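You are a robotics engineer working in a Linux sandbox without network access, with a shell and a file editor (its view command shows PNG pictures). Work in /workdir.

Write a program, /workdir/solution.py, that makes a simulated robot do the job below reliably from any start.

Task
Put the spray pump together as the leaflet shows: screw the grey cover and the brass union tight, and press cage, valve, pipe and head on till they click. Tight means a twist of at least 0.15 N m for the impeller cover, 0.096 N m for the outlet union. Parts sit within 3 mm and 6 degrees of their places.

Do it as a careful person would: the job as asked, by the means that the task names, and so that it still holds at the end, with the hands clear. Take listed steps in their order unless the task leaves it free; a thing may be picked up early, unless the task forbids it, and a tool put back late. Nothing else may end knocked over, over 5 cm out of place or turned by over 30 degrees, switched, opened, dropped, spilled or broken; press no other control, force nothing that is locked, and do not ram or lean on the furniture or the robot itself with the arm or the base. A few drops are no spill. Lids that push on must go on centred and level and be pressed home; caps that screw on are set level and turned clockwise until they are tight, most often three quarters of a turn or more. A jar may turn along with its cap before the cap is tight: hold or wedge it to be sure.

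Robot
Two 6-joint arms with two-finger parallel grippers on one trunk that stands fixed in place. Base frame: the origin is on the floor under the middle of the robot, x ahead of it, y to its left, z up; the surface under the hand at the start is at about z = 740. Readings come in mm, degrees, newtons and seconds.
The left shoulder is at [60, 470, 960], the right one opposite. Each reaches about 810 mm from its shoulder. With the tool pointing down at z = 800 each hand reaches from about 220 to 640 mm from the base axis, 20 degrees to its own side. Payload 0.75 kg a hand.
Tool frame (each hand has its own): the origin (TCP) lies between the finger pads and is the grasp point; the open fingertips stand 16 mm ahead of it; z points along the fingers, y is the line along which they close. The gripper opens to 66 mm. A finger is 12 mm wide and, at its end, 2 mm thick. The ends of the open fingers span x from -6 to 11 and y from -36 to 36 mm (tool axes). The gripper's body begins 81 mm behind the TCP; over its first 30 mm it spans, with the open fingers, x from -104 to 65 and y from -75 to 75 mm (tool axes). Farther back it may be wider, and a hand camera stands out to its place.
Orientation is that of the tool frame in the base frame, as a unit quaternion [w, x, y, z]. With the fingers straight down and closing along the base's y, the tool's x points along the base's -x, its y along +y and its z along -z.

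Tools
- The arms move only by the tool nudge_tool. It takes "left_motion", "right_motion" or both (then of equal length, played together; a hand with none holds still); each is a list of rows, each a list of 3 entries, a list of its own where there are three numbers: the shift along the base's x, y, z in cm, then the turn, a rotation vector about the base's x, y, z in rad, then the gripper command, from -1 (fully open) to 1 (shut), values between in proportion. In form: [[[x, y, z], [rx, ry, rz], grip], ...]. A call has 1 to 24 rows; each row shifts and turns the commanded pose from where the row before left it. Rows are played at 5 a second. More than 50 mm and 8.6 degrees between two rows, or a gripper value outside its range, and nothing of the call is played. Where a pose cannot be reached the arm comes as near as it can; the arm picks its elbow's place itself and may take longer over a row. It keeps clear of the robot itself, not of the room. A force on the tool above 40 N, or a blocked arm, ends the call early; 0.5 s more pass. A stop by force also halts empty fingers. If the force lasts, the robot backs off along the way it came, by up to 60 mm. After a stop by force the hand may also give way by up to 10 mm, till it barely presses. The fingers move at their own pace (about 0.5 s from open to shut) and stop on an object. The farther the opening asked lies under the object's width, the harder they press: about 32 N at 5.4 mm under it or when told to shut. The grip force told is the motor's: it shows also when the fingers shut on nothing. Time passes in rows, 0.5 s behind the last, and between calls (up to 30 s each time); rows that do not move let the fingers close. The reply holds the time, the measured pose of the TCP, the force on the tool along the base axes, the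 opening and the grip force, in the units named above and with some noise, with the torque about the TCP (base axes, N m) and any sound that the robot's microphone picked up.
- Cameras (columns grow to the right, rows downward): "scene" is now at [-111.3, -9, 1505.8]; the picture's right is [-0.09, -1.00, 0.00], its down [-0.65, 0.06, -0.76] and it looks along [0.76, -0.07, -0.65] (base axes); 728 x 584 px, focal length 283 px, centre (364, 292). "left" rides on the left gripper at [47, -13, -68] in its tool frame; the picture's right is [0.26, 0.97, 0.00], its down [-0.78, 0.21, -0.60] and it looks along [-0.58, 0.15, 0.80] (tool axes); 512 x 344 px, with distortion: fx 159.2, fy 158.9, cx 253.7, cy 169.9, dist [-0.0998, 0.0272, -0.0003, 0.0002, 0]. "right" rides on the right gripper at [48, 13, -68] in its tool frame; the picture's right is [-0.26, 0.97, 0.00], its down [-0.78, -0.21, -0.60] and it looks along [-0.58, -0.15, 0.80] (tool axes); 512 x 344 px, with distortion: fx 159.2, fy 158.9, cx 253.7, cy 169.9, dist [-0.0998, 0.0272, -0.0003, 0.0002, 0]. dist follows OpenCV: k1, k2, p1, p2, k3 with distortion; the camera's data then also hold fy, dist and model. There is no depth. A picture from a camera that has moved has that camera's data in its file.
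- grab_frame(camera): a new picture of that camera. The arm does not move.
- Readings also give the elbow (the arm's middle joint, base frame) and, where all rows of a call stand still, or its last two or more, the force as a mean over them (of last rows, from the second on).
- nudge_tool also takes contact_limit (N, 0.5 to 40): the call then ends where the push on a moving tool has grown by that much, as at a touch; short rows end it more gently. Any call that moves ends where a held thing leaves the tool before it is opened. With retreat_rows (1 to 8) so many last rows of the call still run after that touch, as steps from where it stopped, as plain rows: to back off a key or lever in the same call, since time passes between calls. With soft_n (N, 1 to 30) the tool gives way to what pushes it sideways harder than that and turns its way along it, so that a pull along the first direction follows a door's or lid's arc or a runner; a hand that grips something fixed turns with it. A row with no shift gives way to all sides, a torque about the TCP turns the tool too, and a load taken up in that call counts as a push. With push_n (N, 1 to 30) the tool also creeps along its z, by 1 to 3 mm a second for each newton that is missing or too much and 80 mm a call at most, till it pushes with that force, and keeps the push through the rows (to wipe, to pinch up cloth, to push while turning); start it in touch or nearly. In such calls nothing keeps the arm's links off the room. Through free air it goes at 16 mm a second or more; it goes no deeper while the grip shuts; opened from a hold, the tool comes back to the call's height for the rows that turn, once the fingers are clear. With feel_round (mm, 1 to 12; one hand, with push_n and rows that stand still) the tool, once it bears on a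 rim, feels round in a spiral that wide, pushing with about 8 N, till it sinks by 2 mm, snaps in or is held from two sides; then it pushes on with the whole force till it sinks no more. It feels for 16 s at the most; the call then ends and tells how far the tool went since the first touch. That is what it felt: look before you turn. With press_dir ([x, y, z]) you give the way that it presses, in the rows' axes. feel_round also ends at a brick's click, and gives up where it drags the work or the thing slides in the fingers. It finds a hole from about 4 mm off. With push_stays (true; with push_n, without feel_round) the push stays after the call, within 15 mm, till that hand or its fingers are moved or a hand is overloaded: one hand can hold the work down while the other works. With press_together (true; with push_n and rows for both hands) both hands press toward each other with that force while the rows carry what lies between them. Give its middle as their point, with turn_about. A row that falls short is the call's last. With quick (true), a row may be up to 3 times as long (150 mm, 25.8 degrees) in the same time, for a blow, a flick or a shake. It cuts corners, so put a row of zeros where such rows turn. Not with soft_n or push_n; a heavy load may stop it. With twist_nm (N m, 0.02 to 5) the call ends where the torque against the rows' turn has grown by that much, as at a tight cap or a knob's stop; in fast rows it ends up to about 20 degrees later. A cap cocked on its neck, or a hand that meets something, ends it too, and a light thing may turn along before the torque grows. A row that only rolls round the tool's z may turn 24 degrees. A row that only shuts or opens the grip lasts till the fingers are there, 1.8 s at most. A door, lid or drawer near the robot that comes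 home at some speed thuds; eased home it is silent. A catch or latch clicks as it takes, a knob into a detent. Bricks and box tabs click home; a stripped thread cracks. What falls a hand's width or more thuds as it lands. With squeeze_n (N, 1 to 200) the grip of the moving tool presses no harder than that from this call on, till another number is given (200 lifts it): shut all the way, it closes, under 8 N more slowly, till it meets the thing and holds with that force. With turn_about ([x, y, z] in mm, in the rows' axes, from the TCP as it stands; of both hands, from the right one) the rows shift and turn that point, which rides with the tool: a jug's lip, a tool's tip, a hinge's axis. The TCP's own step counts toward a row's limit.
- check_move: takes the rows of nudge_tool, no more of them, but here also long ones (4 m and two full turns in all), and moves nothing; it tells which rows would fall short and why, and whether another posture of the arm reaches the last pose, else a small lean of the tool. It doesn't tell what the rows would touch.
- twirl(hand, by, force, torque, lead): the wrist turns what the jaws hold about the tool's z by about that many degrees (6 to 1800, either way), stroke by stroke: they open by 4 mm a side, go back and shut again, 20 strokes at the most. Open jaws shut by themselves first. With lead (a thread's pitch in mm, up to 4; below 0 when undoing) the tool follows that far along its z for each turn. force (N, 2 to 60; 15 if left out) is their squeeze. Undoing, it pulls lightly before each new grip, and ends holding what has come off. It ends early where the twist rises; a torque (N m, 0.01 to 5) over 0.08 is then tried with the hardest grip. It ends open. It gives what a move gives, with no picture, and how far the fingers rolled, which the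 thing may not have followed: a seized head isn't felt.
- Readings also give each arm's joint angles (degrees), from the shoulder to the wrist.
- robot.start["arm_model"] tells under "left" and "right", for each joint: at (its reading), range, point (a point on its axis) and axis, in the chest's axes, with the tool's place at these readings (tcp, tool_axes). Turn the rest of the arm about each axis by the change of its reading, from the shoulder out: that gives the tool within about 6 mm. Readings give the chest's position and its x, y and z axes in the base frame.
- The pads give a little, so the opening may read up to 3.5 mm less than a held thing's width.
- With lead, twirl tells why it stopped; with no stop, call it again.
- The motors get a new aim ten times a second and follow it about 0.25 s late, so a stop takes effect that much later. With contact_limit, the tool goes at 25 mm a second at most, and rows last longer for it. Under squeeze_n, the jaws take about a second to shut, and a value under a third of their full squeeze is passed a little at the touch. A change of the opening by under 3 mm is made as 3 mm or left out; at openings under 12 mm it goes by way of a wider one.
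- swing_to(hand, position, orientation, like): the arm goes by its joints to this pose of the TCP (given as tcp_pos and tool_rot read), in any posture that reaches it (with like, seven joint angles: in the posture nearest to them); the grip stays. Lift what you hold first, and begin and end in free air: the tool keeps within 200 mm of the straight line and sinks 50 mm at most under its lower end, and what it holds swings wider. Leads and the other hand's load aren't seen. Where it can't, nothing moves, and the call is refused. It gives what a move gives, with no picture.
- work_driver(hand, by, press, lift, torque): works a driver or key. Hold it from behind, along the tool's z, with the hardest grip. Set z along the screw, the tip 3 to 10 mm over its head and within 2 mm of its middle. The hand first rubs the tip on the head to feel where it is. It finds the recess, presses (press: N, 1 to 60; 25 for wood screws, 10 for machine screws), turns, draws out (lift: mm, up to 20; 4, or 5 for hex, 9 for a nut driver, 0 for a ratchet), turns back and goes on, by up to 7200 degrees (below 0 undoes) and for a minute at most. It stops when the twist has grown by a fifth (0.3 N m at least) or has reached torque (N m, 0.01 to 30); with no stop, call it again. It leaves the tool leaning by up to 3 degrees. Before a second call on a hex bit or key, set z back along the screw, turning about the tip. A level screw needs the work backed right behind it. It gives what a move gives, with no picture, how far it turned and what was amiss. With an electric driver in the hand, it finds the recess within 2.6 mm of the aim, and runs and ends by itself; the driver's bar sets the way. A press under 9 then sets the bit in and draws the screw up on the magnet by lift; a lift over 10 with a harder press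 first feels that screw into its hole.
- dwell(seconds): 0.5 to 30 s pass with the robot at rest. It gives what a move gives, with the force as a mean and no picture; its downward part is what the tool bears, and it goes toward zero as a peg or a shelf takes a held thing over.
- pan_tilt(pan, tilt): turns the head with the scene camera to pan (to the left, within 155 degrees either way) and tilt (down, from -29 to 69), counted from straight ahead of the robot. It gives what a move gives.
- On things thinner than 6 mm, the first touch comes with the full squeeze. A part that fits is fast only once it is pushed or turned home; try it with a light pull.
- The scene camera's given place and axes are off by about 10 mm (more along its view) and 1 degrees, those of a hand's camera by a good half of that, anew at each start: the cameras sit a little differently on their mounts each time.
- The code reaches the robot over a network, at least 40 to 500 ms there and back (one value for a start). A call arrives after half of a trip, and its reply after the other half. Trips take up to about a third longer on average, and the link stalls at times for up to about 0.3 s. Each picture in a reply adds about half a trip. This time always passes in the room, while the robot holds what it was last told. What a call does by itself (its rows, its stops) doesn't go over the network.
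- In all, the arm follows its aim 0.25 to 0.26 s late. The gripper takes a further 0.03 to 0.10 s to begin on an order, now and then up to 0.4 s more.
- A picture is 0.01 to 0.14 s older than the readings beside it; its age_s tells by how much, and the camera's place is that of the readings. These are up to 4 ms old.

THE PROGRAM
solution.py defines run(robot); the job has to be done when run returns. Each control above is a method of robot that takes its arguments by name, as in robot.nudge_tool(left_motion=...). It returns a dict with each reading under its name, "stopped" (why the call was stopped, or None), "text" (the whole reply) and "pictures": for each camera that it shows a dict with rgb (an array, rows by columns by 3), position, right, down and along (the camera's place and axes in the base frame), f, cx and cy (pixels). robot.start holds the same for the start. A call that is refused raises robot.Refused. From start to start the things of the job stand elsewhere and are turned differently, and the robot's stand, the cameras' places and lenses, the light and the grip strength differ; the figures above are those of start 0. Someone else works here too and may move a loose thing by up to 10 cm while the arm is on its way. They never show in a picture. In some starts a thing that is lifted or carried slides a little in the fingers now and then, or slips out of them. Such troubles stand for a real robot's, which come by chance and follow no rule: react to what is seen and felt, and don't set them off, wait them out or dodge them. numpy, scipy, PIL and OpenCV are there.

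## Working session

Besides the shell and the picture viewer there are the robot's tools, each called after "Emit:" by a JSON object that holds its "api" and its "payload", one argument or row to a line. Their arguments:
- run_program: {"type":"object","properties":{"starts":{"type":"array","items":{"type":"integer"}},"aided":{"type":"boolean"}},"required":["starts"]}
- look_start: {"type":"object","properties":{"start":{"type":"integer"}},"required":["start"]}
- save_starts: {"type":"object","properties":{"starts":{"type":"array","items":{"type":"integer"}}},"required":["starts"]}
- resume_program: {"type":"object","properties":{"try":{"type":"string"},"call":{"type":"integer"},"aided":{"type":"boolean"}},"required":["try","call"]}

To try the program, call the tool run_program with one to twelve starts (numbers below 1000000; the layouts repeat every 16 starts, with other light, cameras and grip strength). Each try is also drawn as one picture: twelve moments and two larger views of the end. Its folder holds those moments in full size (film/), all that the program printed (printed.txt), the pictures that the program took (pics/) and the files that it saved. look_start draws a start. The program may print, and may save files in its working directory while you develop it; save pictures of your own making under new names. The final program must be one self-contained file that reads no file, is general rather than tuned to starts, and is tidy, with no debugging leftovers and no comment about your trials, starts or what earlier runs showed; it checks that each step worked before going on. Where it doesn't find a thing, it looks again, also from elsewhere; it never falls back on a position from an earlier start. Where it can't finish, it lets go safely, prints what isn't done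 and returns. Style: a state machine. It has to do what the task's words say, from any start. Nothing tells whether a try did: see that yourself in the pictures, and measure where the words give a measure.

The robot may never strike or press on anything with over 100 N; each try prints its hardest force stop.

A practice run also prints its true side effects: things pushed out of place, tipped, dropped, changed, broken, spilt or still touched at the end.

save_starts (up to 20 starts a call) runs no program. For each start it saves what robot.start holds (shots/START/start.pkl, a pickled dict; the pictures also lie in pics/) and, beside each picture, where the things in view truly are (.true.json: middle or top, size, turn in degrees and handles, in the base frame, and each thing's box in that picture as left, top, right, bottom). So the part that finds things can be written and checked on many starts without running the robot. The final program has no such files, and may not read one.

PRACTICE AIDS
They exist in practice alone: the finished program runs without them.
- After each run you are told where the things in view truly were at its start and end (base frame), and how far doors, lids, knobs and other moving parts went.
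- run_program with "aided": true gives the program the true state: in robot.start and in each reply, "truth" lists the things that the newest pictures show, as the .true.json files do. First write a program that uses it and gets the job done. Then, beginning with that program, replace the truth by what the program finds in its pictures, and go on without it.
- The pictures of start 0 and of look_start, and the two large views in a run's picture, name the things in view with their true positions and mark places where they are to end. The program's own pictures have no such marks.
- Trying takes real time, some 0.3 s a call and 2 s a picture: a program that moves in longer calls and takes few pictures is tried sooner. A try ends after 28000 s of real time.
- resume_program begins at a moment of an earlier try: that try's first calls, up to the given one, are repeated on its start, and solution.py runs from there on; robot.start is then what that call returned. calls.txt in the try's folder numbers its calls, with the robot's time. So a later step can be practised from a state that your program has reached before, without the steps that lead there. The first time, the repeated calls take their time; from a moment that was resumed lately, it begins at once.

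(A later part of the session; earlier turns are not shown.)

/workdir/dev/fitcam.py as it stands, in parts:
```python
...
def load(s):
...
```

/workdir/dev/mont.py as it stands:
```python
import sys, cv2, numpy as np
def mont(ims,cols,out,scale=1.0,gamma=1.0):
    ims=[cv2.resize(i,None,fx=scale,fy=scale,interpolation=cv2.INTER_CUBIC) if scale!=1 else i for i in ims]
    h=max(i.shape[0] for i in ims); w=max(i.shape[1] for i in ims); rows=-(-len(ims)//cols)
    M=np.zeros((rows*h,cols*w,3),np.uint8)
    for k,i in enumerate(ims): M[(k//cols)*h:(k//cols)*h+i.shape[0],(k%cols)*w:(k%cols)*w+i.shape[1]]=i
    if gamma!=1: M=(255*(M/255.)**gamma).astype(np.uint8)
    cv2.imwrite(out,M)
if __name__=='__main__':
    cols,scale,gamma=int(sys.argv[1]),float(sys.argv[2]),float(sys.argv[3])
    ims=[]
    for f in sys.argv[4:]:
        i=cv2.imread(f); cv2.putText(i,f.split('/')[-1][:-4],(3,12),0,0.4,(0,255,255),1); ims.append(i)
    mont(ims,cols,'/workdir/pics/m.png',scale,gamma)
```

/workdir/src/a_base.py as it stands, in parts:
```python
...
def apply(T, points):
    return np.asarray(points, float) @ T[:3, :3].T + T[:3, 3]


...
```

```bash
cd /workdir && cat src/b_arm.py && sed -n 1,75p src/f_plan.py
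```

```text
# ------------------------------------------------------------------ arms

UPPER_ARM, FOREARM, HAND, ELBOW_CRANK = 305.9, 300.0, 199.7, 11.31
JOINT_LOW = np.array([-170, -60, 20, -165, 8, -170.0])
JOINT_HIGH = np.array([170, 70.5, 165, 165, 122, 170.0])
JOINT_STOPS = np.array([175, 69.9, 178, 175, 126, 175.0])
JOINT_STIFFNESS = np.array([2.6, 5.0, 2.8, 1.0, 0.9, 1.0])
JOINT_SLACK = np.array([0.25, 0.6, 0.4, 0.15, 0.12, 0.2])
WORKING_POSTURE = np.array([0, 25, 85, 0, 70, 0.0])
FULL_GAP, TIPS, REACH = 66.0, 16.6, 775.0
CAMERA_PLACE = np.array([47.5, 12.7, -67.8])
CAMERA_AXES = np.array([[-0.256, 0.9667, 0.0], [-0.7754, -0.205, -0.5972], [-0.5773, -0.153, 0.802]]).T


class Trouble(Exception):
    """A step did not go as it should; the state machine decides what follows."""


class Arm:
    """One arm. Its joints read a little wrong (offset) and trail their aim by friction (slack)."""

    def __init__(self, robot, side, readings):
        self.robot, self.side, self.readings = robot, side, readings
        self.sign = 1 if side == "right" else -1
        self.shoulder = np.array(robot.start["arm_model"][side]["point"][1]) + robot.start["chest position"]
        mirror = np.diag([1, self.sign, 1])
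        axes = Rotation.from_matrix(mirror @ CAMERA_AXES @ np.diag([self.sign, 1, 1])).as_matrix()
        self.mount, self.offset = pose(axes, mirror @ CAMERA_PLACE), np.zeros(6)
        self.way, self.clicked = np.ones(6), False
        self.update(readings)
        self.told_mount = pose(axes, apply(inverse(self.pose), robot.start["pictures"][side]["position"]))
        self.command, self.droop = self.q_read, np.zeros(6)
        self.opening = FULL_GAP

    # kinematics

    def chain(self, q):
        """The elbow's place, the forearm's frame at the wrist and the tool's pose."""
        base = rot_z(q[0])
        elbow = self.shoulder + (base @ rot_y(q[1] + ELBOW_CRANK))[:, 2] * UPPER_ARM
        fore = base @ rot_y(q[1] + q[2])
        wrist = elbow + fore[:, 2] * FOREARM
        R = fore @ rot_z(q[3]) @ rot_y(q[4]) @ rot_z(q[5])
        return elbow, pose(fore, wrist), pose(R, wrist + R[:, 2] * HAND)

    def forward(self, q):
        return self.chain(q)[2]

    def solve(self, T):
        """The joint angles for a tool pose, or None beyond the arm's length."""
        w = T[:3, 3] - T[:3, 2] * HAND - self.shoulder
        d = norm(w)
        if not 60 < d < UPPER_ARM + FOREARM - 0.01:
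            return None
        bend = math.degrees(math.acos((d * d - UPPER_ARM ** 2 - FOREARM ** 2) / (2 * UPPER_ARM * FOREARM)))
        rise = math.degrees(math.acos(w[2] / d) - math.acos((d * d + UPPER_ARM ** 2 - FOREARM ** 2) / (2 * d * UPPER_ARM)))
        M = (rot_z(heading_of(w)) @ rot_y(rise + bend)).T @ T[:3, :3]
        return np.array([heading_of(w), rise - ELBOW_CRANK, bend + ELBOW_CRANK, heading_of(M[:, 2]),
                         angle_between(M[:, 2], UP), heading_of([-M[2, 0], M[2, 1]])])

    def joints_for(self, T, margin=0.0):
        """The joint angles for a tool pose if they lie within the joints' ranges, else None."""
        q = self.solve(T)
        if q is not None and (JOINT_LOW + margin <= q - self.offset).all() and (q - self.offset <= JOINT_HIGH - margin).all():
            return q
        return None

    def jacobian(self, q):
        """Tool shift (m) and turn (rad) for each radian of each joint, in the base frame."""
        T = self.forward(q)
        columns = []
        for step in np.eye(6) * 0.01:
            U = self.forward(q + step)
            columns.append(np.r_[(U[:3, 3] - T[:3, 3]) / 1000, to_rotvec(U[:3, :3] @ T[:3, :3].T)])
        return np.array(columns).T / math.radians(0.01)

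    def bearing(self, p):
        return heading_of(np.asarray(p)[:2] - self.shoulder[:2])

    # readings

    def read(self, name):
        return self.readings[f"{self.side}_{name}"]

    def listen(self, reply):
        self.clicked |= re.search(r"heard:.*(snap|click)", reply["text"]) is not None

    def update(self, reply):
        self.readings.update(reply)
        self.listen(reply)
        w, x, y, z = self.read("tool_rot")
        self.q_read = np.delete(self.read("joint angles"), 2) * [self.sign, 1, 1, self.sign, 1, self.sign]
        self.note(pose(Rotation.from_quat([x, y, z, w]).as_matrix(), self.read("tcp_pos")))

    def note(self, T):
        """A tool pose that was read tells the joints more finely than their own readings do."""
        q = self.solve(T)
        if q is not None and np.abs(q - self.q_read).max() < 5:
            self.q_read = q

    @property
    def q(self):
        return self.q_read + self.offset

    @property
    def pose(self):
        return self.forward(self.q)

    @property
    def camera(self):
        return self.pose @ self.mount

    @property
    def lead(self):
        return self.command - self.droop - self.q_read

    @lead.setter
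    def lead(self, lead):
        self.droop = self.command - self.q_read - lead

    @property
    def gap(self):
        return self.read("finger_gap")

    @property
    def push(self):
        return self.read("wrist_force")[2]

    # motion

    def play(self, aims, **options):
        """Sends joint aims as rows and returns why they were stopped, if they were."""
        commands, grip = [self.command], 1 - 2 * self.opening / FULL_GAP
        for aim in aims:
            goal = np.minimum(aim - self.offset + self.droop, JOINT_STOPS)
            only_rolls = np.abs(goal - commands[-1])[:5].max() < 1e-6
            commands += self.joint_path(goal, commands[-1], step=48, turn=23 if only_rolls else 8.3)
        for first in range(0, len(commands) - 1, 24):
            batch = commands[first:first + 25]
            poses = [self.forward(q) for q in batch]
            rows = [[((b[:3, 3] - a[:3, 3]) / 10).tolist(), to_rotvec(b[:3, :3] @ a[:3, :3].T).tolist(), grip]
                    for a, b in zip(poses, poses[1:])]
            reply = self.robot.nudge_tool(**{f"{self.side}_motion": rows}, **options)
            self.update(reply)
            self.command = batch[-1]
            if reply["stopped"] or "out of reach" in reply["text"]:
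                self.relax()
                return reply["stopped"] or "out of reach"
        return None

    def relax(self):
        """Makes the measured pose the commanded one, so that the command is known again."""
        self.command, self.droop = self.q_read, np.zeros(6)
        T = self.forward(self.command)
        x, y, z, w = Rotation.from_matrix(T[:3, :3]).as_quat()
        self.update(self.robot.swing_to(hand=self.side, position=T[:3, 3].tolist(), orientation=[w, x, y, z],
                                      like=self.read("joint angles")))

    def follow(self, path, rest=1, **options):
        """Goes through joint angles in free air, each aimed ahead by the slack that friction leaves."""
        if np.abs(self.lead).max() > 3:
            self.relax()
        reached, lead = self.q, self.lead
        way, travel, aims = np.zeros(6), np.zeros(6), []
        for q in path:
            step = np.where(np.abs(q - reached) > 0.15, q - reached, 0)
            travel = np.where(step * way < 0, 0, travel) + np.abs(step)
            way = np.where(step != 0, np.sign(step), way)
            reached = reached + step
            lead = np.where(step != 0, way * JOINT_SLACK, lead)
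            aims.append(q + lead)
        stopped = self.play(aims + aims[-1:] * rest, **options)
        self.way = np.where(way == 0, self.way, way)
        if not stopped:
            self.lead = np.where(travel > 1, way * JOINT_SLACK, np.clip(self.lead, -JOINT_SLACK - 0.3, JOINT_SLACK + 0.3))
        return stopped

    def inch(self, T, upright=0.6):
        """A short move. The big joints stick and slip, so they rest where a slight tilt of the tool will do."""
        if np.abs(self.lead).max() > 4:
            self.relax()
        start, here, lead = self.q, self.pose, self.lead
        weights = np.array([3, 3, upright, 1.5, 1.5, 1.5])
        A = self.jacobian(start) * (weights * np.repeat([math.radians(1000), 1], 3))[:, None]
        b = np.r_[T[:3, 3] - here[:3, 3], np.degrees(to_rotvec(T[:3, :3] @ here[:3, :3].T))] * weights
        choices = []
        for big in ([], [0], [1], [2], [0, 1], [0, 2], [1, 2], [0, 1, 2]):
            change, used = np.zeros(6), big + [3, 4, 5]
            change[used] = np.linalg.solve(A[:, used].T @ A[:, used] + 0.2 * np.eye(len(used)), A[:, used].T @ b)
            turned = change * self.way < 0
            cost = norm(A @ change - b) ** 2 + sum((1, 1, 2)[j] + (1, 8, 4)[j] * turned[j] for j in big)
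            choices.append((cost, change, turned))
        _, change, turned = min(choices, key=lambda choice: choice[0])
        self.way = np.where(turned, -self.way, self.way)
        backlash = np.minimum(np.abs(change[3:]), 0.2)
        lead = np.where(turned, np.r_[self.way[:3] * JOINT_SLACK[:3] * 0.7, lead[3:] + self.way[3:] * backlash], lead)
        rows = max(1, math.ceil(norm(T[:3, 3] - here[:3, 3]) / 2))
        return self.play([start + lead + 0.85 * change * min(1, (k + 1) / rows) for k in range(rows + 1)])

    def line_path(self, T, step=20.0, turn=5.0, start=None):
        start = self.pose if start is None else start
        shift, spin = T[:3, 3] - start[:3, 3], to_rotvec(T[:3, :3] @ start[:3, :3].T)
        n = max(1, math.ceil(norm(shift) / step), math.ceil(math.degrees(norm(spin)) / turn))
        path = [self.joints_for(pose(from_rotvec(spin * t) @ start[:3, :3], start[:3, 3] + shift * t), margin=-4)
                for t in np.arange(1, n + 1) / n]
        if any(q is None for q in path):
            raise Trouble("a pose is out of reach")
        return path

    def joint_path(self, q, start=None, step=30.0, turn=6.0):
        start = self.q if start is None else start
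        probes = [self.forward(start + (q - start) * t) for t in np.linspace(0, 1, 9)]
        moves = np.array([to_twist(inverse(a) @ b) for a, b in zip(probes, probes[1:])])
        rows = max(np.linalg.norm(moves[:, :3], axis=1).max() / step, np.degrees(np.linalg.norm(moves[:, 3:], axis=1).max()) / turn)
        n = max(1, math.ceil(8 * rows))
        return [start + (q - start) * t for t in np.arange(1, n + 1) / n]

    def open_to(self, opening, rows=2, **options):
        self.opening = min(max(opening, 0.0), FULL_GAP)
        return self.play([self.q + self.lead] * rows, **options)

    def roll(self, by, step=22.0, rest=1, **options):
        rows = max(1, math.ceil(abs(by) / step))
        return self.play([self.q + self.lead + [0, 0, 0, 0, 0, by * min(1, (k + 1) / rows)] for k in range(rows + rest)], **options)

    def ease(self):
        """Takes the push off the joints without moving them."""
        return self.play([self.q + self.lead / 2, self.q, self.q])

    def press(self, force, at, rows=2):
        """Moves the joints' aims until their torques have a point that rides with the tool bear down with this force."""
        wanted = np.r_[force * UP, np.cross(at - self.pose[:3, 3], force * UP) / 1000]
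        missing = self.jacobian(self.q).T @ (np.r_[self.read("wrist_force"), self.read("moment")] - wanted)
        change = missing / JOINT_STIFFNESS * [1, 1, 1, 1, 1, 0]
        self.way = np.where(np.abs(change) > 0.2, np.sign(change), self.way)
        return self.play([self.q + self.lead + change * min(1, (k + 1) / rows) for k in range(rows + 2)])


# ------------------------------------------------------------------ the pump as the leaflet shows it

# Where a part is taken, and its width there. The rubber seal stays round if it is taken by its wall, at that radius,
# and foam if the fingers only close to a set opening. Heavy parts lie deeper in the fingers. Some grips only serve to
# turn a part over. The body is taken by its neck, or by the cover once that is on.
Grip = namedtuple("Grip", "height width x wall opening depth seats", defaults=[0.0, 0.0, 0.0, 0.0, True])
GRIPS = {"body": [Grip(60.5, 38.4, x=NECK), Grip(63.5, 52.2, x=NECK)],
         "impeller": [Grip(43, 8.4), Grip(10, 15.4, seats=False)],
         "seal": [Grip(4.8, 5.6, wall=22.6)],
         "cover": [Grip(28, 17.4), Grip(6, 52.2, seats=False)],
         "blue ring": [Grip(8.5, 41.4, opening=38.2)],
         "white ring": [Grip(7.5, 42, opening=38.5)],
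         "cage": [Grip(22, 49.6)],
         "union": [Grip(16, 25, depth=3)],
         "valve": [Grip(20, 21.2)],
         "pipe": [Grip(44, 17)],
         "head": [Grip(25.5, 37.8), Grip(8, 15.6, seats=False)]}

# The steps in their order. A part goes on the body's axis at x, led by the part that it is "on". Its foot enters its
# seat at one height, stops by itself at the next and is home at the last. Fingertips can press on its shoulder.
Seat = namedtuple("Seat", "x on entry stop home fixing shoulder")
Shoulder = namedtuple("Shoulder", "height opening")
SEATS = {"impeller": Seat(NECK, "body", 38.5, 16, 16, None, Shoulder(31, 15)),
         "seal": Seat(NECK, "body", 62.7, 52.2, 52.2, None, Shoulder(3, 44)),
         "cover": Seat(NECK, "body", 62.7, 60, 55.5, "screw", None),
         "blue ring": Seat(NECK, "cover", 95, 68, 68, None, Shoulder(13, 27)),
         "white ring": Seat(NECK, "cover", 95, 81.5, 81.5, None, Shoulder(11.3, 27)),
         "cage": Seat(NECK, "cover", 93, 69, 68, "click", Shoulder(31, 20)),
         "union": Seat(OUTLET, "body", 55, 53, 47, "screw", None),
         "valve": Seat(OUTLET, "union", 81, 78, 69, "click", Shoulder(28.4, 13)),
         "pipe": Seat(OUTLET, "valve", 109, 98, 97, "click", Shoulder(56, 12)),
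         "head": Seat(OUTLET, "pipe", 165, 163, 153, "click", Shoulder(30, 16))}

# Where the fingertips go to turn a part, its width there, its turn till it is home, the push (N) that keeps the body
# from turning along, and the twist (N m) to end with, which leaves a margin for the wrist's own friction.
Thread = namedtuple("Thread", "height width turn push twist")
THREADS = {"cover": Thread(3.5, 52.2, 725, 15, 0.42), "union": Thread(13.5, 25, 1075, 10, 0.3)}

# For setting a part down to take it anew: the tilt at which it is let go and the one at which it then rests.
LANDINGS = {"impeller": [(74, 74)], "seal": [(0, 0), (45, 0)], "cover": [(0, 0), (45, 0), (122, 122)],
            "blue ring": [(0, 0), (45, 0)], "white ring": [(0, 0), (45, 0)], "cage": [(0, 0), (25, 0), (90, 90)],
            "union": [(90, 90)], "valve": [(0, 0), (12, 0), (90, 90)], "pipe": [(90, 90)],
            "head": [(0, 0), (65, 62), (84, 62), (100, 62)]}

# Places for the body's neck, first the one where both arms reach the pump well, and the body's heading there.
BENCHES, BENCH_HEADING = [np.array([x, y, TABLE]) for x, y in ((305, 22), (310, -75), (310, 110), (385, -60), (385, 100))], -85


# ------------------------------------------------------------------ planning

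PAD = np.array([3.0, 0.0, 12.0])
SIGHT = unit([-0.3, 0.0, 1.0])
CLEARANCE, RELEASE = 16.0, 9.0
TOOL_TURNS = [(slant, tool_axes(spin, slant)) for slant in range(-170, 190, 10) for spin in range(0, 360, 15)]
FINE_TURNS = [(slant, tool_axes(spin, slant)) for slant in range(-176, 184, 4) for spin in range(0, 360, 8)]

# A way to take a part: the slant is the tool's angle to the part's axis. Unless it is direct, the part is set down again.
Hold = namedtuple("Hold", "cost arm grip slant tool direct", defaults=[True])
Setting = namedtuple("Setting", "cost tool")
NO_SETTING = Setting(math.inf, None)


def cheapest(options):
    return sorted(options, key=lambda option: option[0])


def grip_point(arm, grip):
    """Where the axis of a held part passes the pads, in the tool's frame. The seal lies to the camera's side."""
    return PAD + [0, arm.sign * grip.wall, -grip.depth]


def about_pad(R):
    """A turn of the tool about the middle of its pads."""
```

```bash
cd /workdir && cat runs/086_start171/printed.txt; echo ----; cat runs/086_start172/printed.txt; echo; ls runs/086_start171; sed -n 250,256p runs/086_start171/calls.txt; cat dev/atcall.py
```

```text
cover: the fingers do not close on it
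cover: turned by 158 degrees to a twist of 0.52 N m
cover: the body is not to be seen
cover: it is no longer where it was
cover: it is no longer where it was
cover: it is not in the hand
cover: it is no longer where it was
Not done: cover, blue ring, white ring, cage, union, valve, pipe, head
----
cover: the fingers do not close on it
cover: turned by 61 degrees to a twist of 0.72 N m
cover: turned by 194 degrees to a twist of 0.45 N m
cover: the fingers do not close on it
cover: the fingers do not close on it
cover: the fingers do not close on it
cover: the left arm was stopped (out of reach)
cover: the fingers do not close on it
cover: the fingers do not close on it
cover: the fingers do not close on it
cover: the fingers do not close on it
cover: the fingers do not close on it
cover: turned by 294 degrees to a twist of 0.50 N m
cover: the fingers do not close on it
Not done: cover, blue ring, white ring, cage, union, valve, pipe, head

calls.txt
film
film.png
pics
printed.txt
solution.py
250 414.1 s nudge_tool
251 414.3 s grab_frame
252 417.9 s nudge_tool
253 418.0 s grab_frame
254 424.0 s nudge_tool
255 427.8 s nudge_tool
256 428.0 s grab_frame
"pictures just before/after given calls of an unaided try -> pics/m.png"
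import sys,glob,json,os
run=sys.argv[1]; calls=[l.split() for l in open('/workdir/runs/%s/calls.txt'%run)]
grabs=[int(c[0]) for c in calls if c[3]=='grab_frame']
pics=sorted((f for f in glob.glob('/workdir/runs/%s/pics/*.png'%run) if not os.path.basename(f).startswith('000_')),key=lambda f:int(os.path.basename(f).split('_')[0]))
out=[]
for n in map(int,sys.argv[2:]):
    k=sum(g<n for g in grabs)
    for i in (k-1,k): out.append(pics[i]); print(n,grabs[i],os.path.basename(pics[i]),json.load(open(pics[i][:-3]+'json'))['position'])
os.system('python3 /workdir/dev/mont.py 4 0.75 0.7 '+' '.join(out))
```

```bash
cd /workdir && awk '$1>=245 && $1<=400 {printf "%s:%s:%s ", $1,$2,substr($4,1,5)}' runs/086_start171/calls.txt; echo; python3 dev/atcall.py 086_start171 270 300 322 352; cat dev/stub.py dev/stub_res.py; cat dev/harness.py
```

```text
245:405.7:grab_ 246:407.6:nudge 247:409.0:nudge 248:410.3:nudge 249:412.6:nudge 250:414.1:nudge 251:414.3:grab_ 252:417.9:nudge 253:418.0:grab_ 254:424.0:nudge 255:427.8:nudge 256:428.0:grab_ 257:430.0:nudge 258:430.2:grab_ 259:432.1:nudge 260:433.6:nudge 261:434.9:nudge 262:436.2:nudge 263:436.3:grab_ 264:438.0:nudge 265:439.3:nudge 266:440.6:nudge 267:441.9:nudge 268:442.0:grab_ 269:443.6:nudge 270:445.1:nudge 271:446.6:nudge 272:448.1:nudge 273:449.6:nudge 274:450.8:nudge 275:452.3:nudge 276:453.8:nudge 277:454.9:nudge 278:456.3:nudge 279:457.8:nudge 280:459.3:nudge 281:460.8:nudge 282:462.2:nudge 283:463.7:nudge 284:465.2:nudge 285:466.7:nudge 286:467.9:nudge 287:469.2:nudge 288:470.5:nudge 289:471.6:nudge 290:472.6:nudge 291:472.8:grab_ 292:474.4:nudge 293:475.7:nudge 294:477.0:nudge 295:478.2:nudge 296:478.4:grab_ 297:480.1:nudge 298:481.6:nudge 299:483.0:nudge 300:483.2:grab_ 301:484.8:nudge 302:485.8:nudge 303:487.6:nudge 304:489.1:nudge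 305:494.8:nudge 306:499.6:nudge 307:504.5:nudge 308:505.8:nudge 309:507.1:nudge 310:510.7:nudge 311:510.9:grab_ 312:513.0:nudge 313:514.3:nudge 314:515.5:nudge 315:516.8:nudge 316:517.0:grab_ 317:519.0:nudge 318:520.3:nudge 319:521.5:nudge 320:522.8:nudge 321:523.0:grab_ 322:524.8:nudge 323:526.1:nudge 324:527.3:nudge 325:528.6:nudge 326:529.9:nudge 327:531.4:nudge 328:532.8:nudge 329:537.7:nudge 330:542.6:nudge 331:544.5:nudge 332:545.4:swing 333:546.9:nudge 334:547.9:nudge 335:549.0:nudge 336:550.1:nudge 337:551.1:nudge 338:552.4:nudge 339:553.7:nudge 340:555.0:nudge 341:556.3:nudge 342:557.6:nudge 343:558.9:nudge 344:560.1:nudge 345:561.4:nudge 346:562.9:nudge 347:564.2:nudge 348:566.3:nudge 349:569.6:nudge 350:569.7:grab_ 351:575.5:nudge 352:577.5:nudge 353:579.4:nudge 354:580.7:nudge 355:580.9:grab_ 356:586.7:nudge 357:587.8:nudge 358:588.0:grab_ 359:592.5:nudge 360:594.0:nudge 361:596.2:nudge 362:601.9:nudge 363:603.4:nudge 364:603.6:grab_ 365:609.4:nudge 366:609.5:grab_ 367:615.8:nudge 368:616.0:grab_ 369:622.6:nudge 370:622.7:grab_ 371:627.9:nudge 372:628.1:grab_ 373:631.7:nudge 374:631.9:grab_ 375:638.1:nudge 376:642.0:nudge 377:642.2:grab_ 378:644.4:nudge 379:644.5:grab_ 380:646.4:nudge 381:647.4:nudge 382:648.7:nudge 383:650.0:nudge 384:650.1:grab_ 385:651.8:nudge 386:653.1:nudge 387:654.4:nudge 388:655.7:nudge 389:656.0:grab_ 390:657.9:nudge 391:659.4:nudge 392:660.8:nudge 393:662.3:nudge 394:663.8:nudge 395:665.1:nudge 396:666.5:nudge 397:668.0:nudge 398:669.5:nudge 399:671.0:nudge 400:672.2:nudge 
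270 268 305_left.png [325.6, -26.7, 926.6]
270 291 329_left.png [324.3, -25.2, 886.2]
300 296 334_left.png [324.6, -25.3, 885.4]
300 300 339_left.png [325.7, -26.3, 889.2]
322 321 361_left.png [325.8, -25.1, 883.8]
322 350 392_left.png [323.9, -26.6, 876.0]
352 350 392_left.png [323.9, -26.6, 876.0]
352 355 397_left.png [324.9, -24.1, 885.7]
import sys; sys.path.insert(0,'/workdir/dev')
import harness
def run(robot): harness.run(robot)
import sys; sys.path.insert(0,'/workdir/dev')
import x_res
def run(robot): x_res.run(robot)
"logging wrapper round sol.Job; writes log.txt / log.pkl / trace.pkl / checkpoints in the try's folder"
import sys,pickle,os,re,time,traceback; sys.path.insert(0,'/workdir/dev')
from viz import *
import sol
class Count:
    def __init__(s,robot): s.r=robot; s.n=0; s.g=0; s.start=robot.start; s.Refused=robot.Refused; s.tr={}; s.last=None; s.eat(robot.start); s.note=None
    def eat(s,r):
        for t in r.get('truth',[]) or []:
            if t['name'] in NAMES: s.tr[NAMES[t['name']]]=dict(t,n=s.n)
    def __getattr__(s,k):
        def f(**kw):
            s.n+=1; s.g+=k=='grab_frame'; r=getattr(s.r,k)(**kw); s.eat(r); s.last=r
            x=[l for l in r['text'].split('\n') if not re.match(r'(left|right)[_ ]|time|chest|head pan|truth|stops so far|\s*$',l)]
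            if k!='grab_frame' and (x or r['stopped']) and s.note: s.note('    !',k,r['stopped'] or '',' | '.join(x)[:150])
            return r
        return f
def relink(J,rb):
    J.robot=J.world.robot=rb
    for a in J.world.arms: a.robot=rb
def run(robot,resume=None,first=None):
    rb=Count(robot); log=[]; trace=[]; out=open('log.txt','w'); t0=time.process_time()
    if resume:
        J,rb.n,tr=pickle.load(open(resume,'rb')); rb.tr={**tr,**rb.tr}; relink(J,rb)
    else: J=Job(rb)
    W=J.world; H=J.hands
    def note(*a): print('[%d]'%rb.n,*a,file=out,flush=True)
    rb.note=note
    def rel(p):
        t=rb.tr.get(p.name); b=rb.tr.get('body'); s=''
        if p.local is None: return 'unknown'
        c=p.point(TH[p.name]/2)
        if p.name!='body' and W.body.local is not None and norm((c-W.body.point(0,SEATS[p.name].x))[:2])<30:
            x=SEATS[p.name].x; s='est%s/%.0f'%(c-W.body.point(TH[p.name]/2,x),p.tilt)
            if t and b: s+=' true%s/%d'%(np.array(t['centre'])-np.r_[b['centre'][:2],740+TH[p.name]/2]-rot_z(b['yaw'])[:,0]*x,t['tilt'])
        else:
            s='est%s/%.0f/%.0f'%(c.round(),p.tilt,heading_of(p.pose[:3,0] if p.name=='body' else p.axis))
            if t: s+=' true%s/%d/%d'%(np.array(t['centre']),t['tilt'],t['yaw'] if p.name=='body' else wrap(t['yaw']-90))
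        return s+('(old)' if t and rb.n-t['n']>3 else '')
    def wrapm(cls,name,after=None,before=None):
        f0=getattr(cls,name)
        def f(s,*a,**k):
            if before: before(s,*a,**k)
            r=f0(s,*a,**k)
            if after: after(r,s,*a,**k)
            return r
        f.__name__=name; setattr(cls,name,f)
    def snapped(p,s,arm,blank=True):
        log.append(dict(n=rb.n,g=rb.g,truth=rb.last.get('truth'),side=arm.side,gap=arm.gap,mount=arm.mount.copy(),q=arm.q,cam=arm.camera,fits={},parts={q.name:q.pose for q in W.known()},shot={k:v for k,v in rb.last['pictures'][arm.side].items() if k!='rgb'}))
    wrapm(World,'snap',snapped)
    def rated(r,s,pic,part,fit):
        old=log[-1]['fits'].get(part.name)
        if old is None or r>old[4]: log[-1]['fits'][part.name]=(fit.pose,fit.agreement,fit.size,fit.surprise,r)
    wrapm(World,'rating',rated)
    see0=World.see
    def see(s,arm,pic,p,*a,**k):
        T=p.local.copy(); r=see0(s,arm,pic,p,*a,**k); d=norm(apply(T,UP*p.height/2)-apply(p.local,UP*p.height/2)); t=angle_between(T[:3,2],p.local[:3,2])
        if a and a[0] and (d>3 or t>5): note('  jump',p.name,'%.1f/%.0f'%(d,t),rel(p),fits(p))
        return r
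    World.see=see
    def fits(*ps): return ' '.join('%s %.2f/%.0f/%.1f'%(p.name[:4],*log[-1]['fits'][p.name][1:4]) for p in ps if p.name in log[-1]['fits'])
    wrapm(World,'weigh',lambda r,s,a,p,c: note('  ends',r[:2].round(2),'%.2f'%r.max(),rel(p)))
    wrapm(World,'rethink',lambda r,s,p,T: note('  RETHINK',rel(p)))
    wrapm(World,'see_fingers',lambda r,s,a: r or note('  fingers NOT seen',a.side))
    wrapm(World,'adopt',lambda r,s,arm,pic,p,*a,**k: note('  adopt',p.name,rel(p)))
    wrapm(World,'refind',lambda r,s,arm,pic,p,*a,**k: r or note('  unseen',p.name,fits(p)))
    wrapm(Planner,'choose',lambda h,s,p,f: h and note('  hold',h.arm.side,'slant',h.slant,'cost %.0f'%h.cost,'direct' if h.direct else 'stage',h.grip.height))
    def inhand(p): return 'pad%s axis%s'%(apply(inverse(p.local),PAD),(p.local[:3,2]*57).round())
    wrapm(Hands,'take',lambda r,s,p,h: note('  took gap',h.arm.gap,'F',h.arm.push,inhand(p),fits(p)))
    wrapm(Hands,'check_hold',lambda r,s,a,g,*o: note('  held gap',a.gap,'F',a.push,rel(W.held(a)),inhand(W.held(a)),fits(W.held(a),*o)))
    wrapm(Hands,'approach',lambda r,s,a,T,**k: r and note('  touch F',np.array(a.read('wrist_force')),'short by',a.pose[:3,3]-T[:3,3]))
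    wrapm(Hands,'tighten',lambda r,s,a,p,w: note('  tighten',r,'q5 %.0f'%a.q[5]))
    wrapm(Arm,'press',lambda r,a,f,at,**k: f and note('    press',f,np.array(a.read('wrist_force')),a.pose[:3,3]))
    play0=Arm.play
    def play(a,aims,**k):
        e=dict(side=a.side,who=sys._getframe(1).f_code.co_name+'<'+sys._getframe(2).f_code.co_name,c0=a.command.copy(),q0=a.q_read.copy(),droop=a.droop.copy(),t0=a.readings['time'],cmds=[q-a.offset+a.droop for q in aims[-1:]],p0=a.pose)
        r=play0(a,aims,**k); e.update(n=rb.n,q1=a.q_read.copy(),t1=a.readings['time'],p1=a.pose,F=np.array(a.read('wrist_force')),M=np.array(a.read('moment')),gap=a.gap,stop=r,goal=sys._getframe(1).f_locals.get('T')); trace.append(e); return r
    Arm.play=play
    def state(name):
        f0=getattr(Job,name)
        def f(s):
            if name=='next_step':
                relink(J,None); W.arms[0].readings.pop('pictures',None); pickle.dump((J,rb.n,rb.tr),open('ck_%d.pkl'%rb.n,'wb')); relink(J,rb)
                pickle.dump(log,open('log.pkl','wb')); pickle.dump(trace,open('trace.pkl','wb'))
            else: note(name.upper(),J.part.name,rel(J.part) if name in('assess','recover') else 't=%.0f cpu=%.0f'%(W.arms[0].readings['time'],time.process_time()-t0))
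            try: return f0(s)
            except (Trouble,rb.Refused) as e: note('TROUBLE',name,e); raise
            except Exception: note('TROUBLE BUG',traceback.format_exc()); raise
        f.__name__=name; setattr(Job,name,f)
    for n in 'prepare survey next_step locate assess accept fetch set_down insert screw unscrew push straighten dead_end recover check_base finish'.split(): state(n)
    if resume: Job.prepare=first or (lambda s:s.next_step)
    try: J.run()
    except Exception: note(traceback.format_exc()); raise
    finally: pickle.dump(log,open('log.pkl','wb')); pickle.dump(trace,open('trace.pkl','wb'))
```

```bash
cd /workdir && cat dev/x_res.py; cat dev/x_fresh.py; cat dev/tr.py; cat dev/mont.py; P=runs/086_start171/pics; python3 dev/mont.py 3 1.0 0.7 $P/339_left.png $P/361_left.png $P/392_left.png $P/397_left.png $P/400_left.png
```

```text
"resume from a checkpoint named in /workdir/dev/res.txt: 'RUN CKCALL LASTPART [force]' lines, chosen by start number"
import harness,os,glob,re
from viz import *
def run(robot,first=None):
    s=os.getcwd().split('start')[-1]
    r,c,last,*more=next(l.split() for l in open('/workdir/dev/res.txt') if l.split()[0].endswith('start'+s))
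    def begin(J):
        for p in J.steps: p.solids=SHAPES[p.name]; p.tint,p.shade,p.rests,p.least_share=LOOKS[p.name]
        J.steps=J.steps[:1+[p.name for p in J.steps].index(last.replace('_',' '))]
        for a in J.world.arms:
            a.update({k:v for k,v in robot.start.items() if k!='pictures'}); a.relax()
        J.straightenings=0; J.hands.last_seen=[]; J.hands.busy=set(J.world.arms)
        if 'short' in more: import sol; sol.MOST_ROUNDS=6
        if 'force' in more:
            choose=Planner.choose; state=[]
            def once(s,p,f):
                if not state: state.append(1); p.dead_ends.append(p.middle); raise Trouble('forced dead end')
                return choose(s,p,f)
            Planner.choose=once
        if 'bench' in more:
            bench=Planner.bench; Planner.bench=lambda s: bench(s) if J.world.parts['union'].done else BENCHES[int(more[1])]
        return first(J) if first else J.next_step
    harness.run(robot,resume='/workdir/runs/%s/ck_%s.pkl'%(r,c),first=begin)
"fresh Job at a late moment of an unaided try: parts in DONE are taken as fitted, the steps end with LAST"
import harness
from viz import *
import sol
def run(robot,done,last):
    def survey(J):
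        J.hands.find(J.body,np.array([309,0,770.]),230,3)
        J.body.done=True
        for n in done:
            J.part=J.world.parts[n]; J.accept()
        J.steps=J.steps[:1+[p.name for p in J.steps].index(last)]
        return survey0(J)
    survey0=Job.survey; Job.survey=survey; sol.MOST_ROUNDS=10
    import pickle
    robot.start['pictures']={s:robot.grab_frame(camera=s)['pictures'][s] for s in('left','right')}
    old=pickle.load(open('/workdir/shots/0/start.pkl','rb'))
    for k in ('arm_model','chest position'): robot.start.setdefault(k,old[k])
    harness.run(robot)
from viz import *
import pickle,sys
tr=pickle.load(open('/workdir/runs/%s/trace.pkl'%sys.argv[1],'rb')); a,b=int(sys.argv[2]),int(sys.argv[3])
for e in tr:
    if a<=e['n']<=b: print(e['n'],e['who'][:14],'tip',apply(e['p1'],[3,0,16.8]).round(1),'lean%.0f'%angle_between(e['p1'][:3,2],-UP),e['q1'].round(1),'lead',(e['cmds'][0]-e['q1']).round(1),e['F'].round(0),e['stop'] or '')
import sys, cv2, numpy as np
def mont(ims,cols,out,scale=1.0,gamma=1.0):
    ims=[cv2.resize(i,None,fx=scale,fy=scale,interpolation=cv2.INTER_CUBIC) if scale!=1 else i for i in ims]
    h=max(i.shape[0] for i in ims); w=max(i.shape[1] for i in ims); rows=-(-len(ims)//cols)
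    M=np.zeros((rows*h,cols*w,3),np.uint8)
    for k,i in enumerate(ims): M[(k//cols)*h:(k//cols)*h+i.shape[0],(k%cols)*w:(k%cols)*w+i.shape[1]]=i
    if gamma!=1: M=(255*(M/255.)**gamma).astype(np.uint8)
    cv2.imwrite(out,M)
if __name__=='__main__':
    cols,scale,gamma=int(sys.argv[1]),float(sys.argv[2]),float(sys.argv[3])
    ims=[]
    for f in sys.argv[4:]:
        i=cv2.imread(f); cv2.putText(i,f.split('/')[-1][:-4],(3,12),0,0.4,(0,255,255),1); ims.append(i)
    mont(ims,cols,'/workdir/pics/m.png',scale,gamma)
```

View /workdir/pics/m.png

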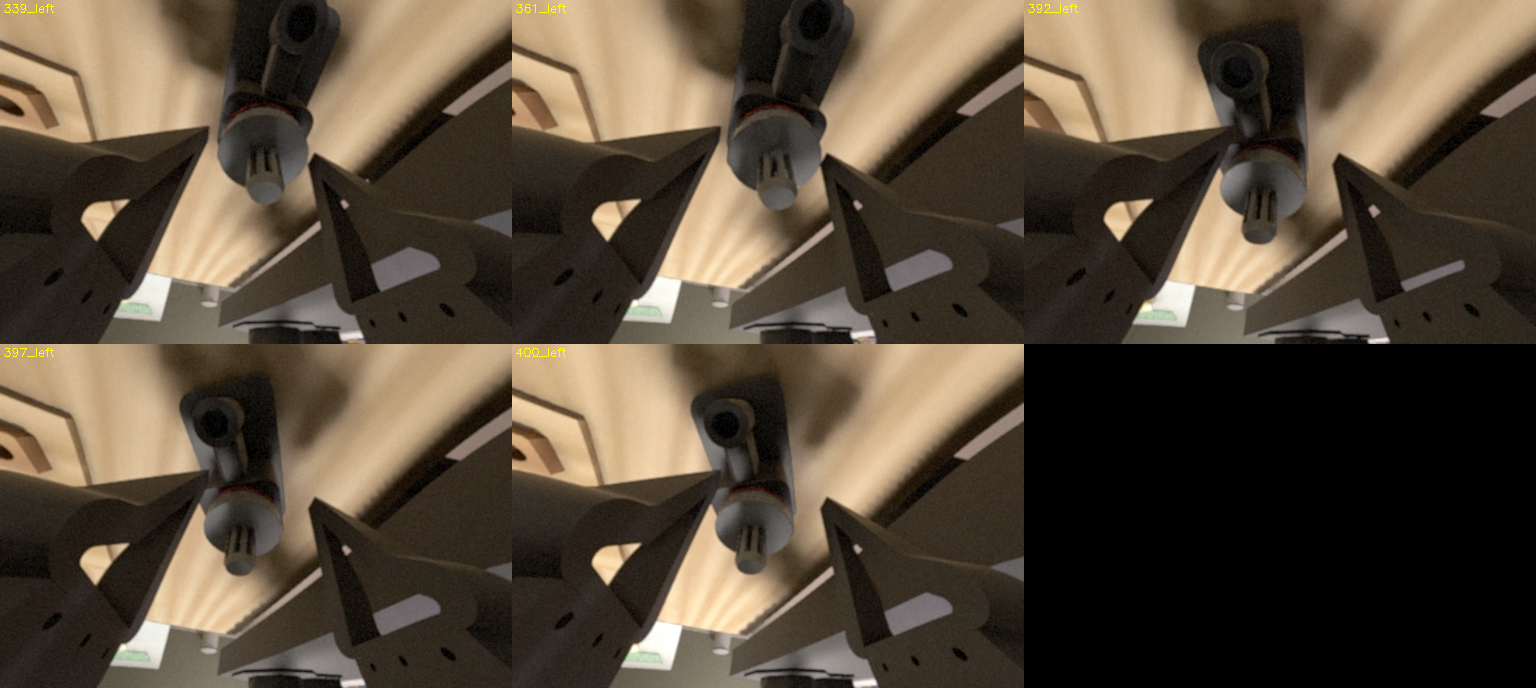

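```bash
cd /workdir && awk '$1>=278 && $1<=385 {printf "%s:%.1f%s ", $1,$2-p,substr($4,1,1)} {p=$2}' runs/086_start172/calls.txt; echo; python3 dev/atcall.py 086_start172 310 328 338 367 375
```

```text
278:4.3n 279:0.3g 280:3.9n 281:0.3g 282:6.0n 283:4.1n 284:0.3g 285:2.5n 286:0.3g 287:1.9n 288:1.4n 289:1.3n 290:1.4n 291:0.3g 292:2.1n 293:1.2n 294:1.5n 295:1.6n 296:1.6n 297:1.4n 298:1.5n 299:1.6n 300:1.4n 301:1.1n 302:1.6n 303:1.6n 304:1.6n 305:1.6n 306:1.3n 307:1.4n 308:1.4n 309:1.4n 310:1.1n 311:1.2n 312:0.3g 313:2.0n 314:1.3n 315:1.4n 316:1.4n 317:0.2g 318:2.5n 319:1.6n 320:7.0n 321:1.6n 322:5.8n 323:5.0n 324:1.4n 325:1.3n 326:3.8n 327:0.3g 328:1.9n 329:1.6n 330:1.4n 331:1.3n 332:0.3g 333:2.5n 334:1.5n 335:1.6n 336:1.6n 337:0.2g 338:2.3n 339:1.5n 340:1.6n 341:1.4n 342:1.3n 343:1.6n 344:6.6n 345:1.6n 346:5.0n 347:4.9n 348:0.9s 349:1.6n 350:1.2n 351:1.2n 352:1.1n 353:1.4n 354:1.4n 355:1.3n 356:1.4n 357:1.4n 358:1.3n 359:1.4n 360:1.4n 361:1.4n 362:1.3n 363:1.4n 364:1.4n 365:4.1n 366:0.3g 367:5.8n 368:2.4n 369:2.0n 370:1.4n 371:0.3g 372:5.4n 373:1.4n 374:1.4n 375:0.3g 376:5.2n 377:1.6n 378:2.3n 379:5.7n 380:1.6n 381:0.3g 382:6.0n 383:0.2g 384:6.5n 385:0.3g 
310 291 329_left.png [326.2, -20.0, 924.6]
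310 312 351_left.png [325.5, -21.4, 884.0]
328 327 368_left.png [324.7, -20.5, 880.3]
328 332 373_left.png [325.3, -20.9, 879.9]
338 337 378_left.png [325.7, -20.7, 880.2]
338 366 409_left.png [324.9, -15.8, 869.3]
367 366 409_left.png [324.9, -15.8, 869.3]
367 371 414_left.png [324.7, -19.1, 883.1]
375 371 414_left.png [324.7, -19.1, 883.1]
375 375 418_left.png [325.1, -18.8, 884.9]
```

View /workdir/pics/m.png

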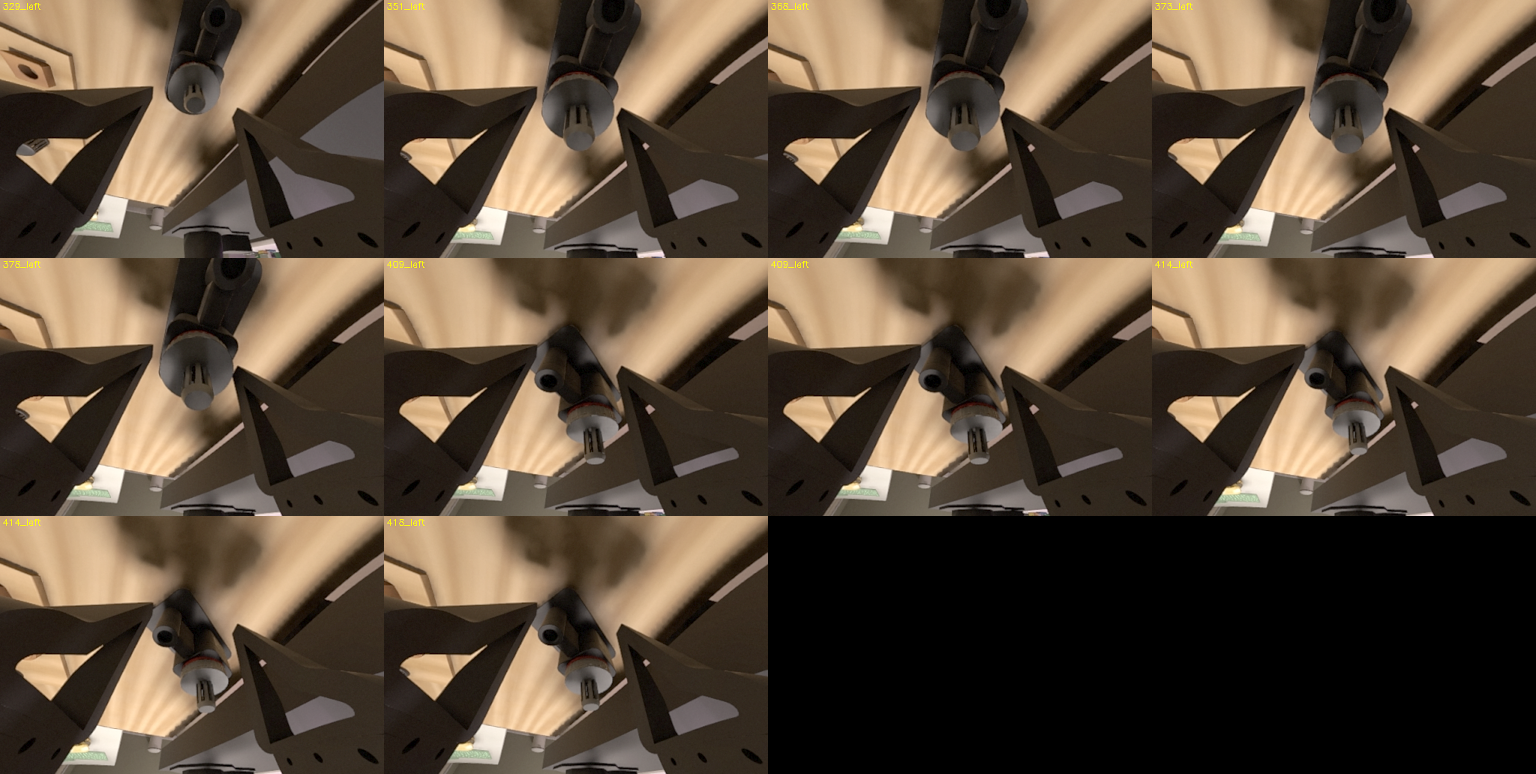

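```bash
cd /workdir/dev && cat > strokes.py <<'EOF'
"tip height / twist through the screw strokes of a logged run"
from viz import *
import pickle,sys
for run in sys.argv[1:]:
    tr=pickle.load(open('/workdir/runs/%s/trace.pkl'%run,'rb')); out=[]
    for e in tr:
        a,b=e['who'].split('<'); z=apply(e['p1'],[3,0,16.8])[2]-740
        if b=='screw' and a=='roll':
            d=e['q1'][5]-e['q0'][5]
            out.append(('\n  back z%.0f'%z if d<-5 or e['gap']>56 else 'r%.0f z%.0f M%.2f F%.0f%s'%(d,z,e['M'][2],e['F'][2],'!' if e['stop'] else '')))
        elif b=='screw' and a=='open_to': out.append('%s%.0f z%.0f'%('g',e['gap'],z))
        elif b=='tighten' and a=='roll': out.append('%.2f'%e['M'][2])
    print(run,' | '.join(out))
EOF
ls -d ../runs/071* | xargs -n1 basename | head -5 | xargs python3 strokes.py 2>&1 | cut -c1-230
```

```text
071_start128 
  back z64 | g51 z63 | r100 z62 M0.08 F16 | r100 z61 M0.07 F15 | r100 z60 M0.12 F12 | g66 z60 | 
  back z58 | g51 z62 | r100 z62 M0.07 F11 | r99 z61 M0.08 F15 | r100 z60 M0.06 F12 | g66 z58 | 
  back z57 | g51 z57 | r100 z56 M0.07 F12 | r27 z56 M-0.08 F8! | 0.43 | 0.45 | g66 z52 | r-0 z67 M-0.05 F0 | g24 z66 | r99 z66 M0.10 F9 | r100 z65 M0.07 F10 | r100 z64 M0.04 F9 | g34 z64 | 
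  back z64 | g24 z65 | r100 z64 M0.08 F9 | r100 z63 M0.10 F6 | r100 z62 M0.07 F10 | g34 z63 | 
  back z63 | g24 z63 | r100 z62 M0.11 F11 | r100 z61 M0.08 F7 | r100 z61 M0.09 F7 | g34 z61 | 
  back z61 | g24 z61 | r100 z61 M0.08 F6 | r98 z60 M-0.05 F8! | 0.43 | g34 z60
071_start131 
  back z63 | g51 z62 | r100 z61 M0.07 F13 | r100 z59 M0.05 F14 | r100 z58 M0.05 F12 | g66 z58 | 
  back z57 | g51 z61 | r100 z61 M0.08 F9 | r99 z60 M0.07 F14 | r100 z59 M0.06 F15 | g66 z59 | 
  back z58 | g51 z59 | r99 z57 M0.06 F11 | r32 z57 M0.06 F7! | 0.46 | 0.39 | 0.65 | g66 z57 | r-0 z61 M-0.05 F-1 | g24 z65 | r100 z65 M0.11 F11 | r100 z64 M0.08 F11 | r100 z63 M0.04 F9 | g34 z63 | 
  back z63 | g24 z64 | r100 z63 M0.05 F9 | r100 z62 M0.06 F8 | r100 z62 M0.09 F8 | g34 z62 | 
  back z62 | g25 z62 | r99 z61 M0.03 F8 | r100 z61 M0.08 F9 | r100 z60 M0.11 F8 | g34 z60 | 
  back z60 | g25 z60 | r100 z60 M0.08 F12 | r92 z59 M-0.06 F8! | 0.24 | 0.24 | 0.43 | g34 z56
071_start133 
  back z62 | g51 z61 | r100 z61 M0.09 F12 | r100 z60 M0.09 F14 | r100 z59 M0.08 F16 | g66 z59 | 
  back z56 | g51 z61 | r100 z60 M0.10 F11 | r101 z59 M0.08 F17 | r100 z58 M0.10 F17 | g66 z59 | 
  back z58 | g51 z58 | r99 z57 M0.08 F14 | r28 z56 M0.06 F7! | 0.63 | g66 z56 | r-0 z65 M0.01 F2 | g24 z64 | r100 z64 M0.09 F8 | r100 z63 M0.08 F6 | r100 z62 M0.09 F11 | g34 z62 | 
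  back z63 | g24 z63 | r100 z62 M0.04 F9 | r99 z62 M0.07 F5 | r100 z61 M0.11 F8 | g34 z61 | 
  back z62 | g24 z63 | r99 z62 M0.10 F7 | r100 z62 M0.09 F8 | r100 z61 M0.07 F9 | g34 z61 | 
  back z61 | g24 z61 | r100 z60 M0.07 F9 | r89 z60 M-0.07 F7! | 0.25 | 0.28 | 0.38 | g34 z59
071_start136 
  back z63 | g51 z63 | r99 z61 M0.17 F12 | r100 z61 M0.09 F13 | r100 z59 M0.07 F11 | g66 z59 | 
  back z59 | g51 z59 | r100 z59 M0.05 F11 | r99 z57 M0.15 F15 | r100 z56 M0.05 F17 | g66 z56 | 
  back z55 | g50 z61 | r99 z60 M0.11 F12 | r34 z59 M0.01 F8! | 0.54 | g66 z59 | r0 z65 M-0.03 F1 | g26 z63 | r100 z63 M0.06 F10 | r100 z62 M0.09 F16 | r100 z62 M0.07 F10 | g34 z63 | 
  back z62 | g25 z62 | r100 z62 M0.01 F8 | r100 z62 M0.06 F8 | r100 z61 M0.09 F9 | g35 z62 | 
  back z61 | g24 z61 | r100 z60 M0.06 F7 | r100 z60 M0.07 F8 | r100 z59 M0.08 F10 | g34 z59 | 
  back z59 | g24 z62 | r100 z62 M0.04 F1 | r99 z61 M0.05 F11 | r100 z61 M0.05 F9 | g35 z61 | 
  back z61 | g24 z60 | r100 z60 M0.10 F6 | r100 z59 M0.06 F7 | r100 z58 M0.05 F12 | g34 z59 | 
  back z59 | g24 z59 | r100 z59 M0.10 F5 | r91 z57 M-0.07 F7! | 0.24 | 0.35 | 0.31 | g34 z57
071_start137 
  back z61 | g52 z60 | r100 z59 M0.08 F11 | r100 z58 M0.08 F14 | r100 z57 M0.07 F15 | g66 z56 | 
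  back z56 | g51 z61 | r100 z60 M0.03 F14 | r100 z59 M0.07 F10 | r100 z57 M0.12 F16 | g66 z57 | 
  back z56 | g51 z57 | r100 z56 M0.05 F14 | r32 z55 M-0.04 F8! | 0.40 | 0.58 | g66 z52 | r-0 z62 M-0.04 F0 | g24 z60 | r100 z59 M0.04 F9 | r100 z58 M0.07 F7 | r100 z58 M0.00 F14 | g34 z59 | 
  back z59 | g24 z59 | r100 z58 M0.02 F5 | r100 z57 M0.03 F10 | r100 z56 M0.10 F13 | g35 z56 | 
  back z58 | g24 z62 | r100 z62 M0.03 F-1 | r100 z61 M0.05 F12 | r100 z60 M0.11 F14 | g34 z61 | 
  back z61 | g24 z59 | r100 z58 M0.04 F6 | r88 z57 M0.00 F8! | 0.39 | g34 z57xargs: basename: terminated by signal 13
```

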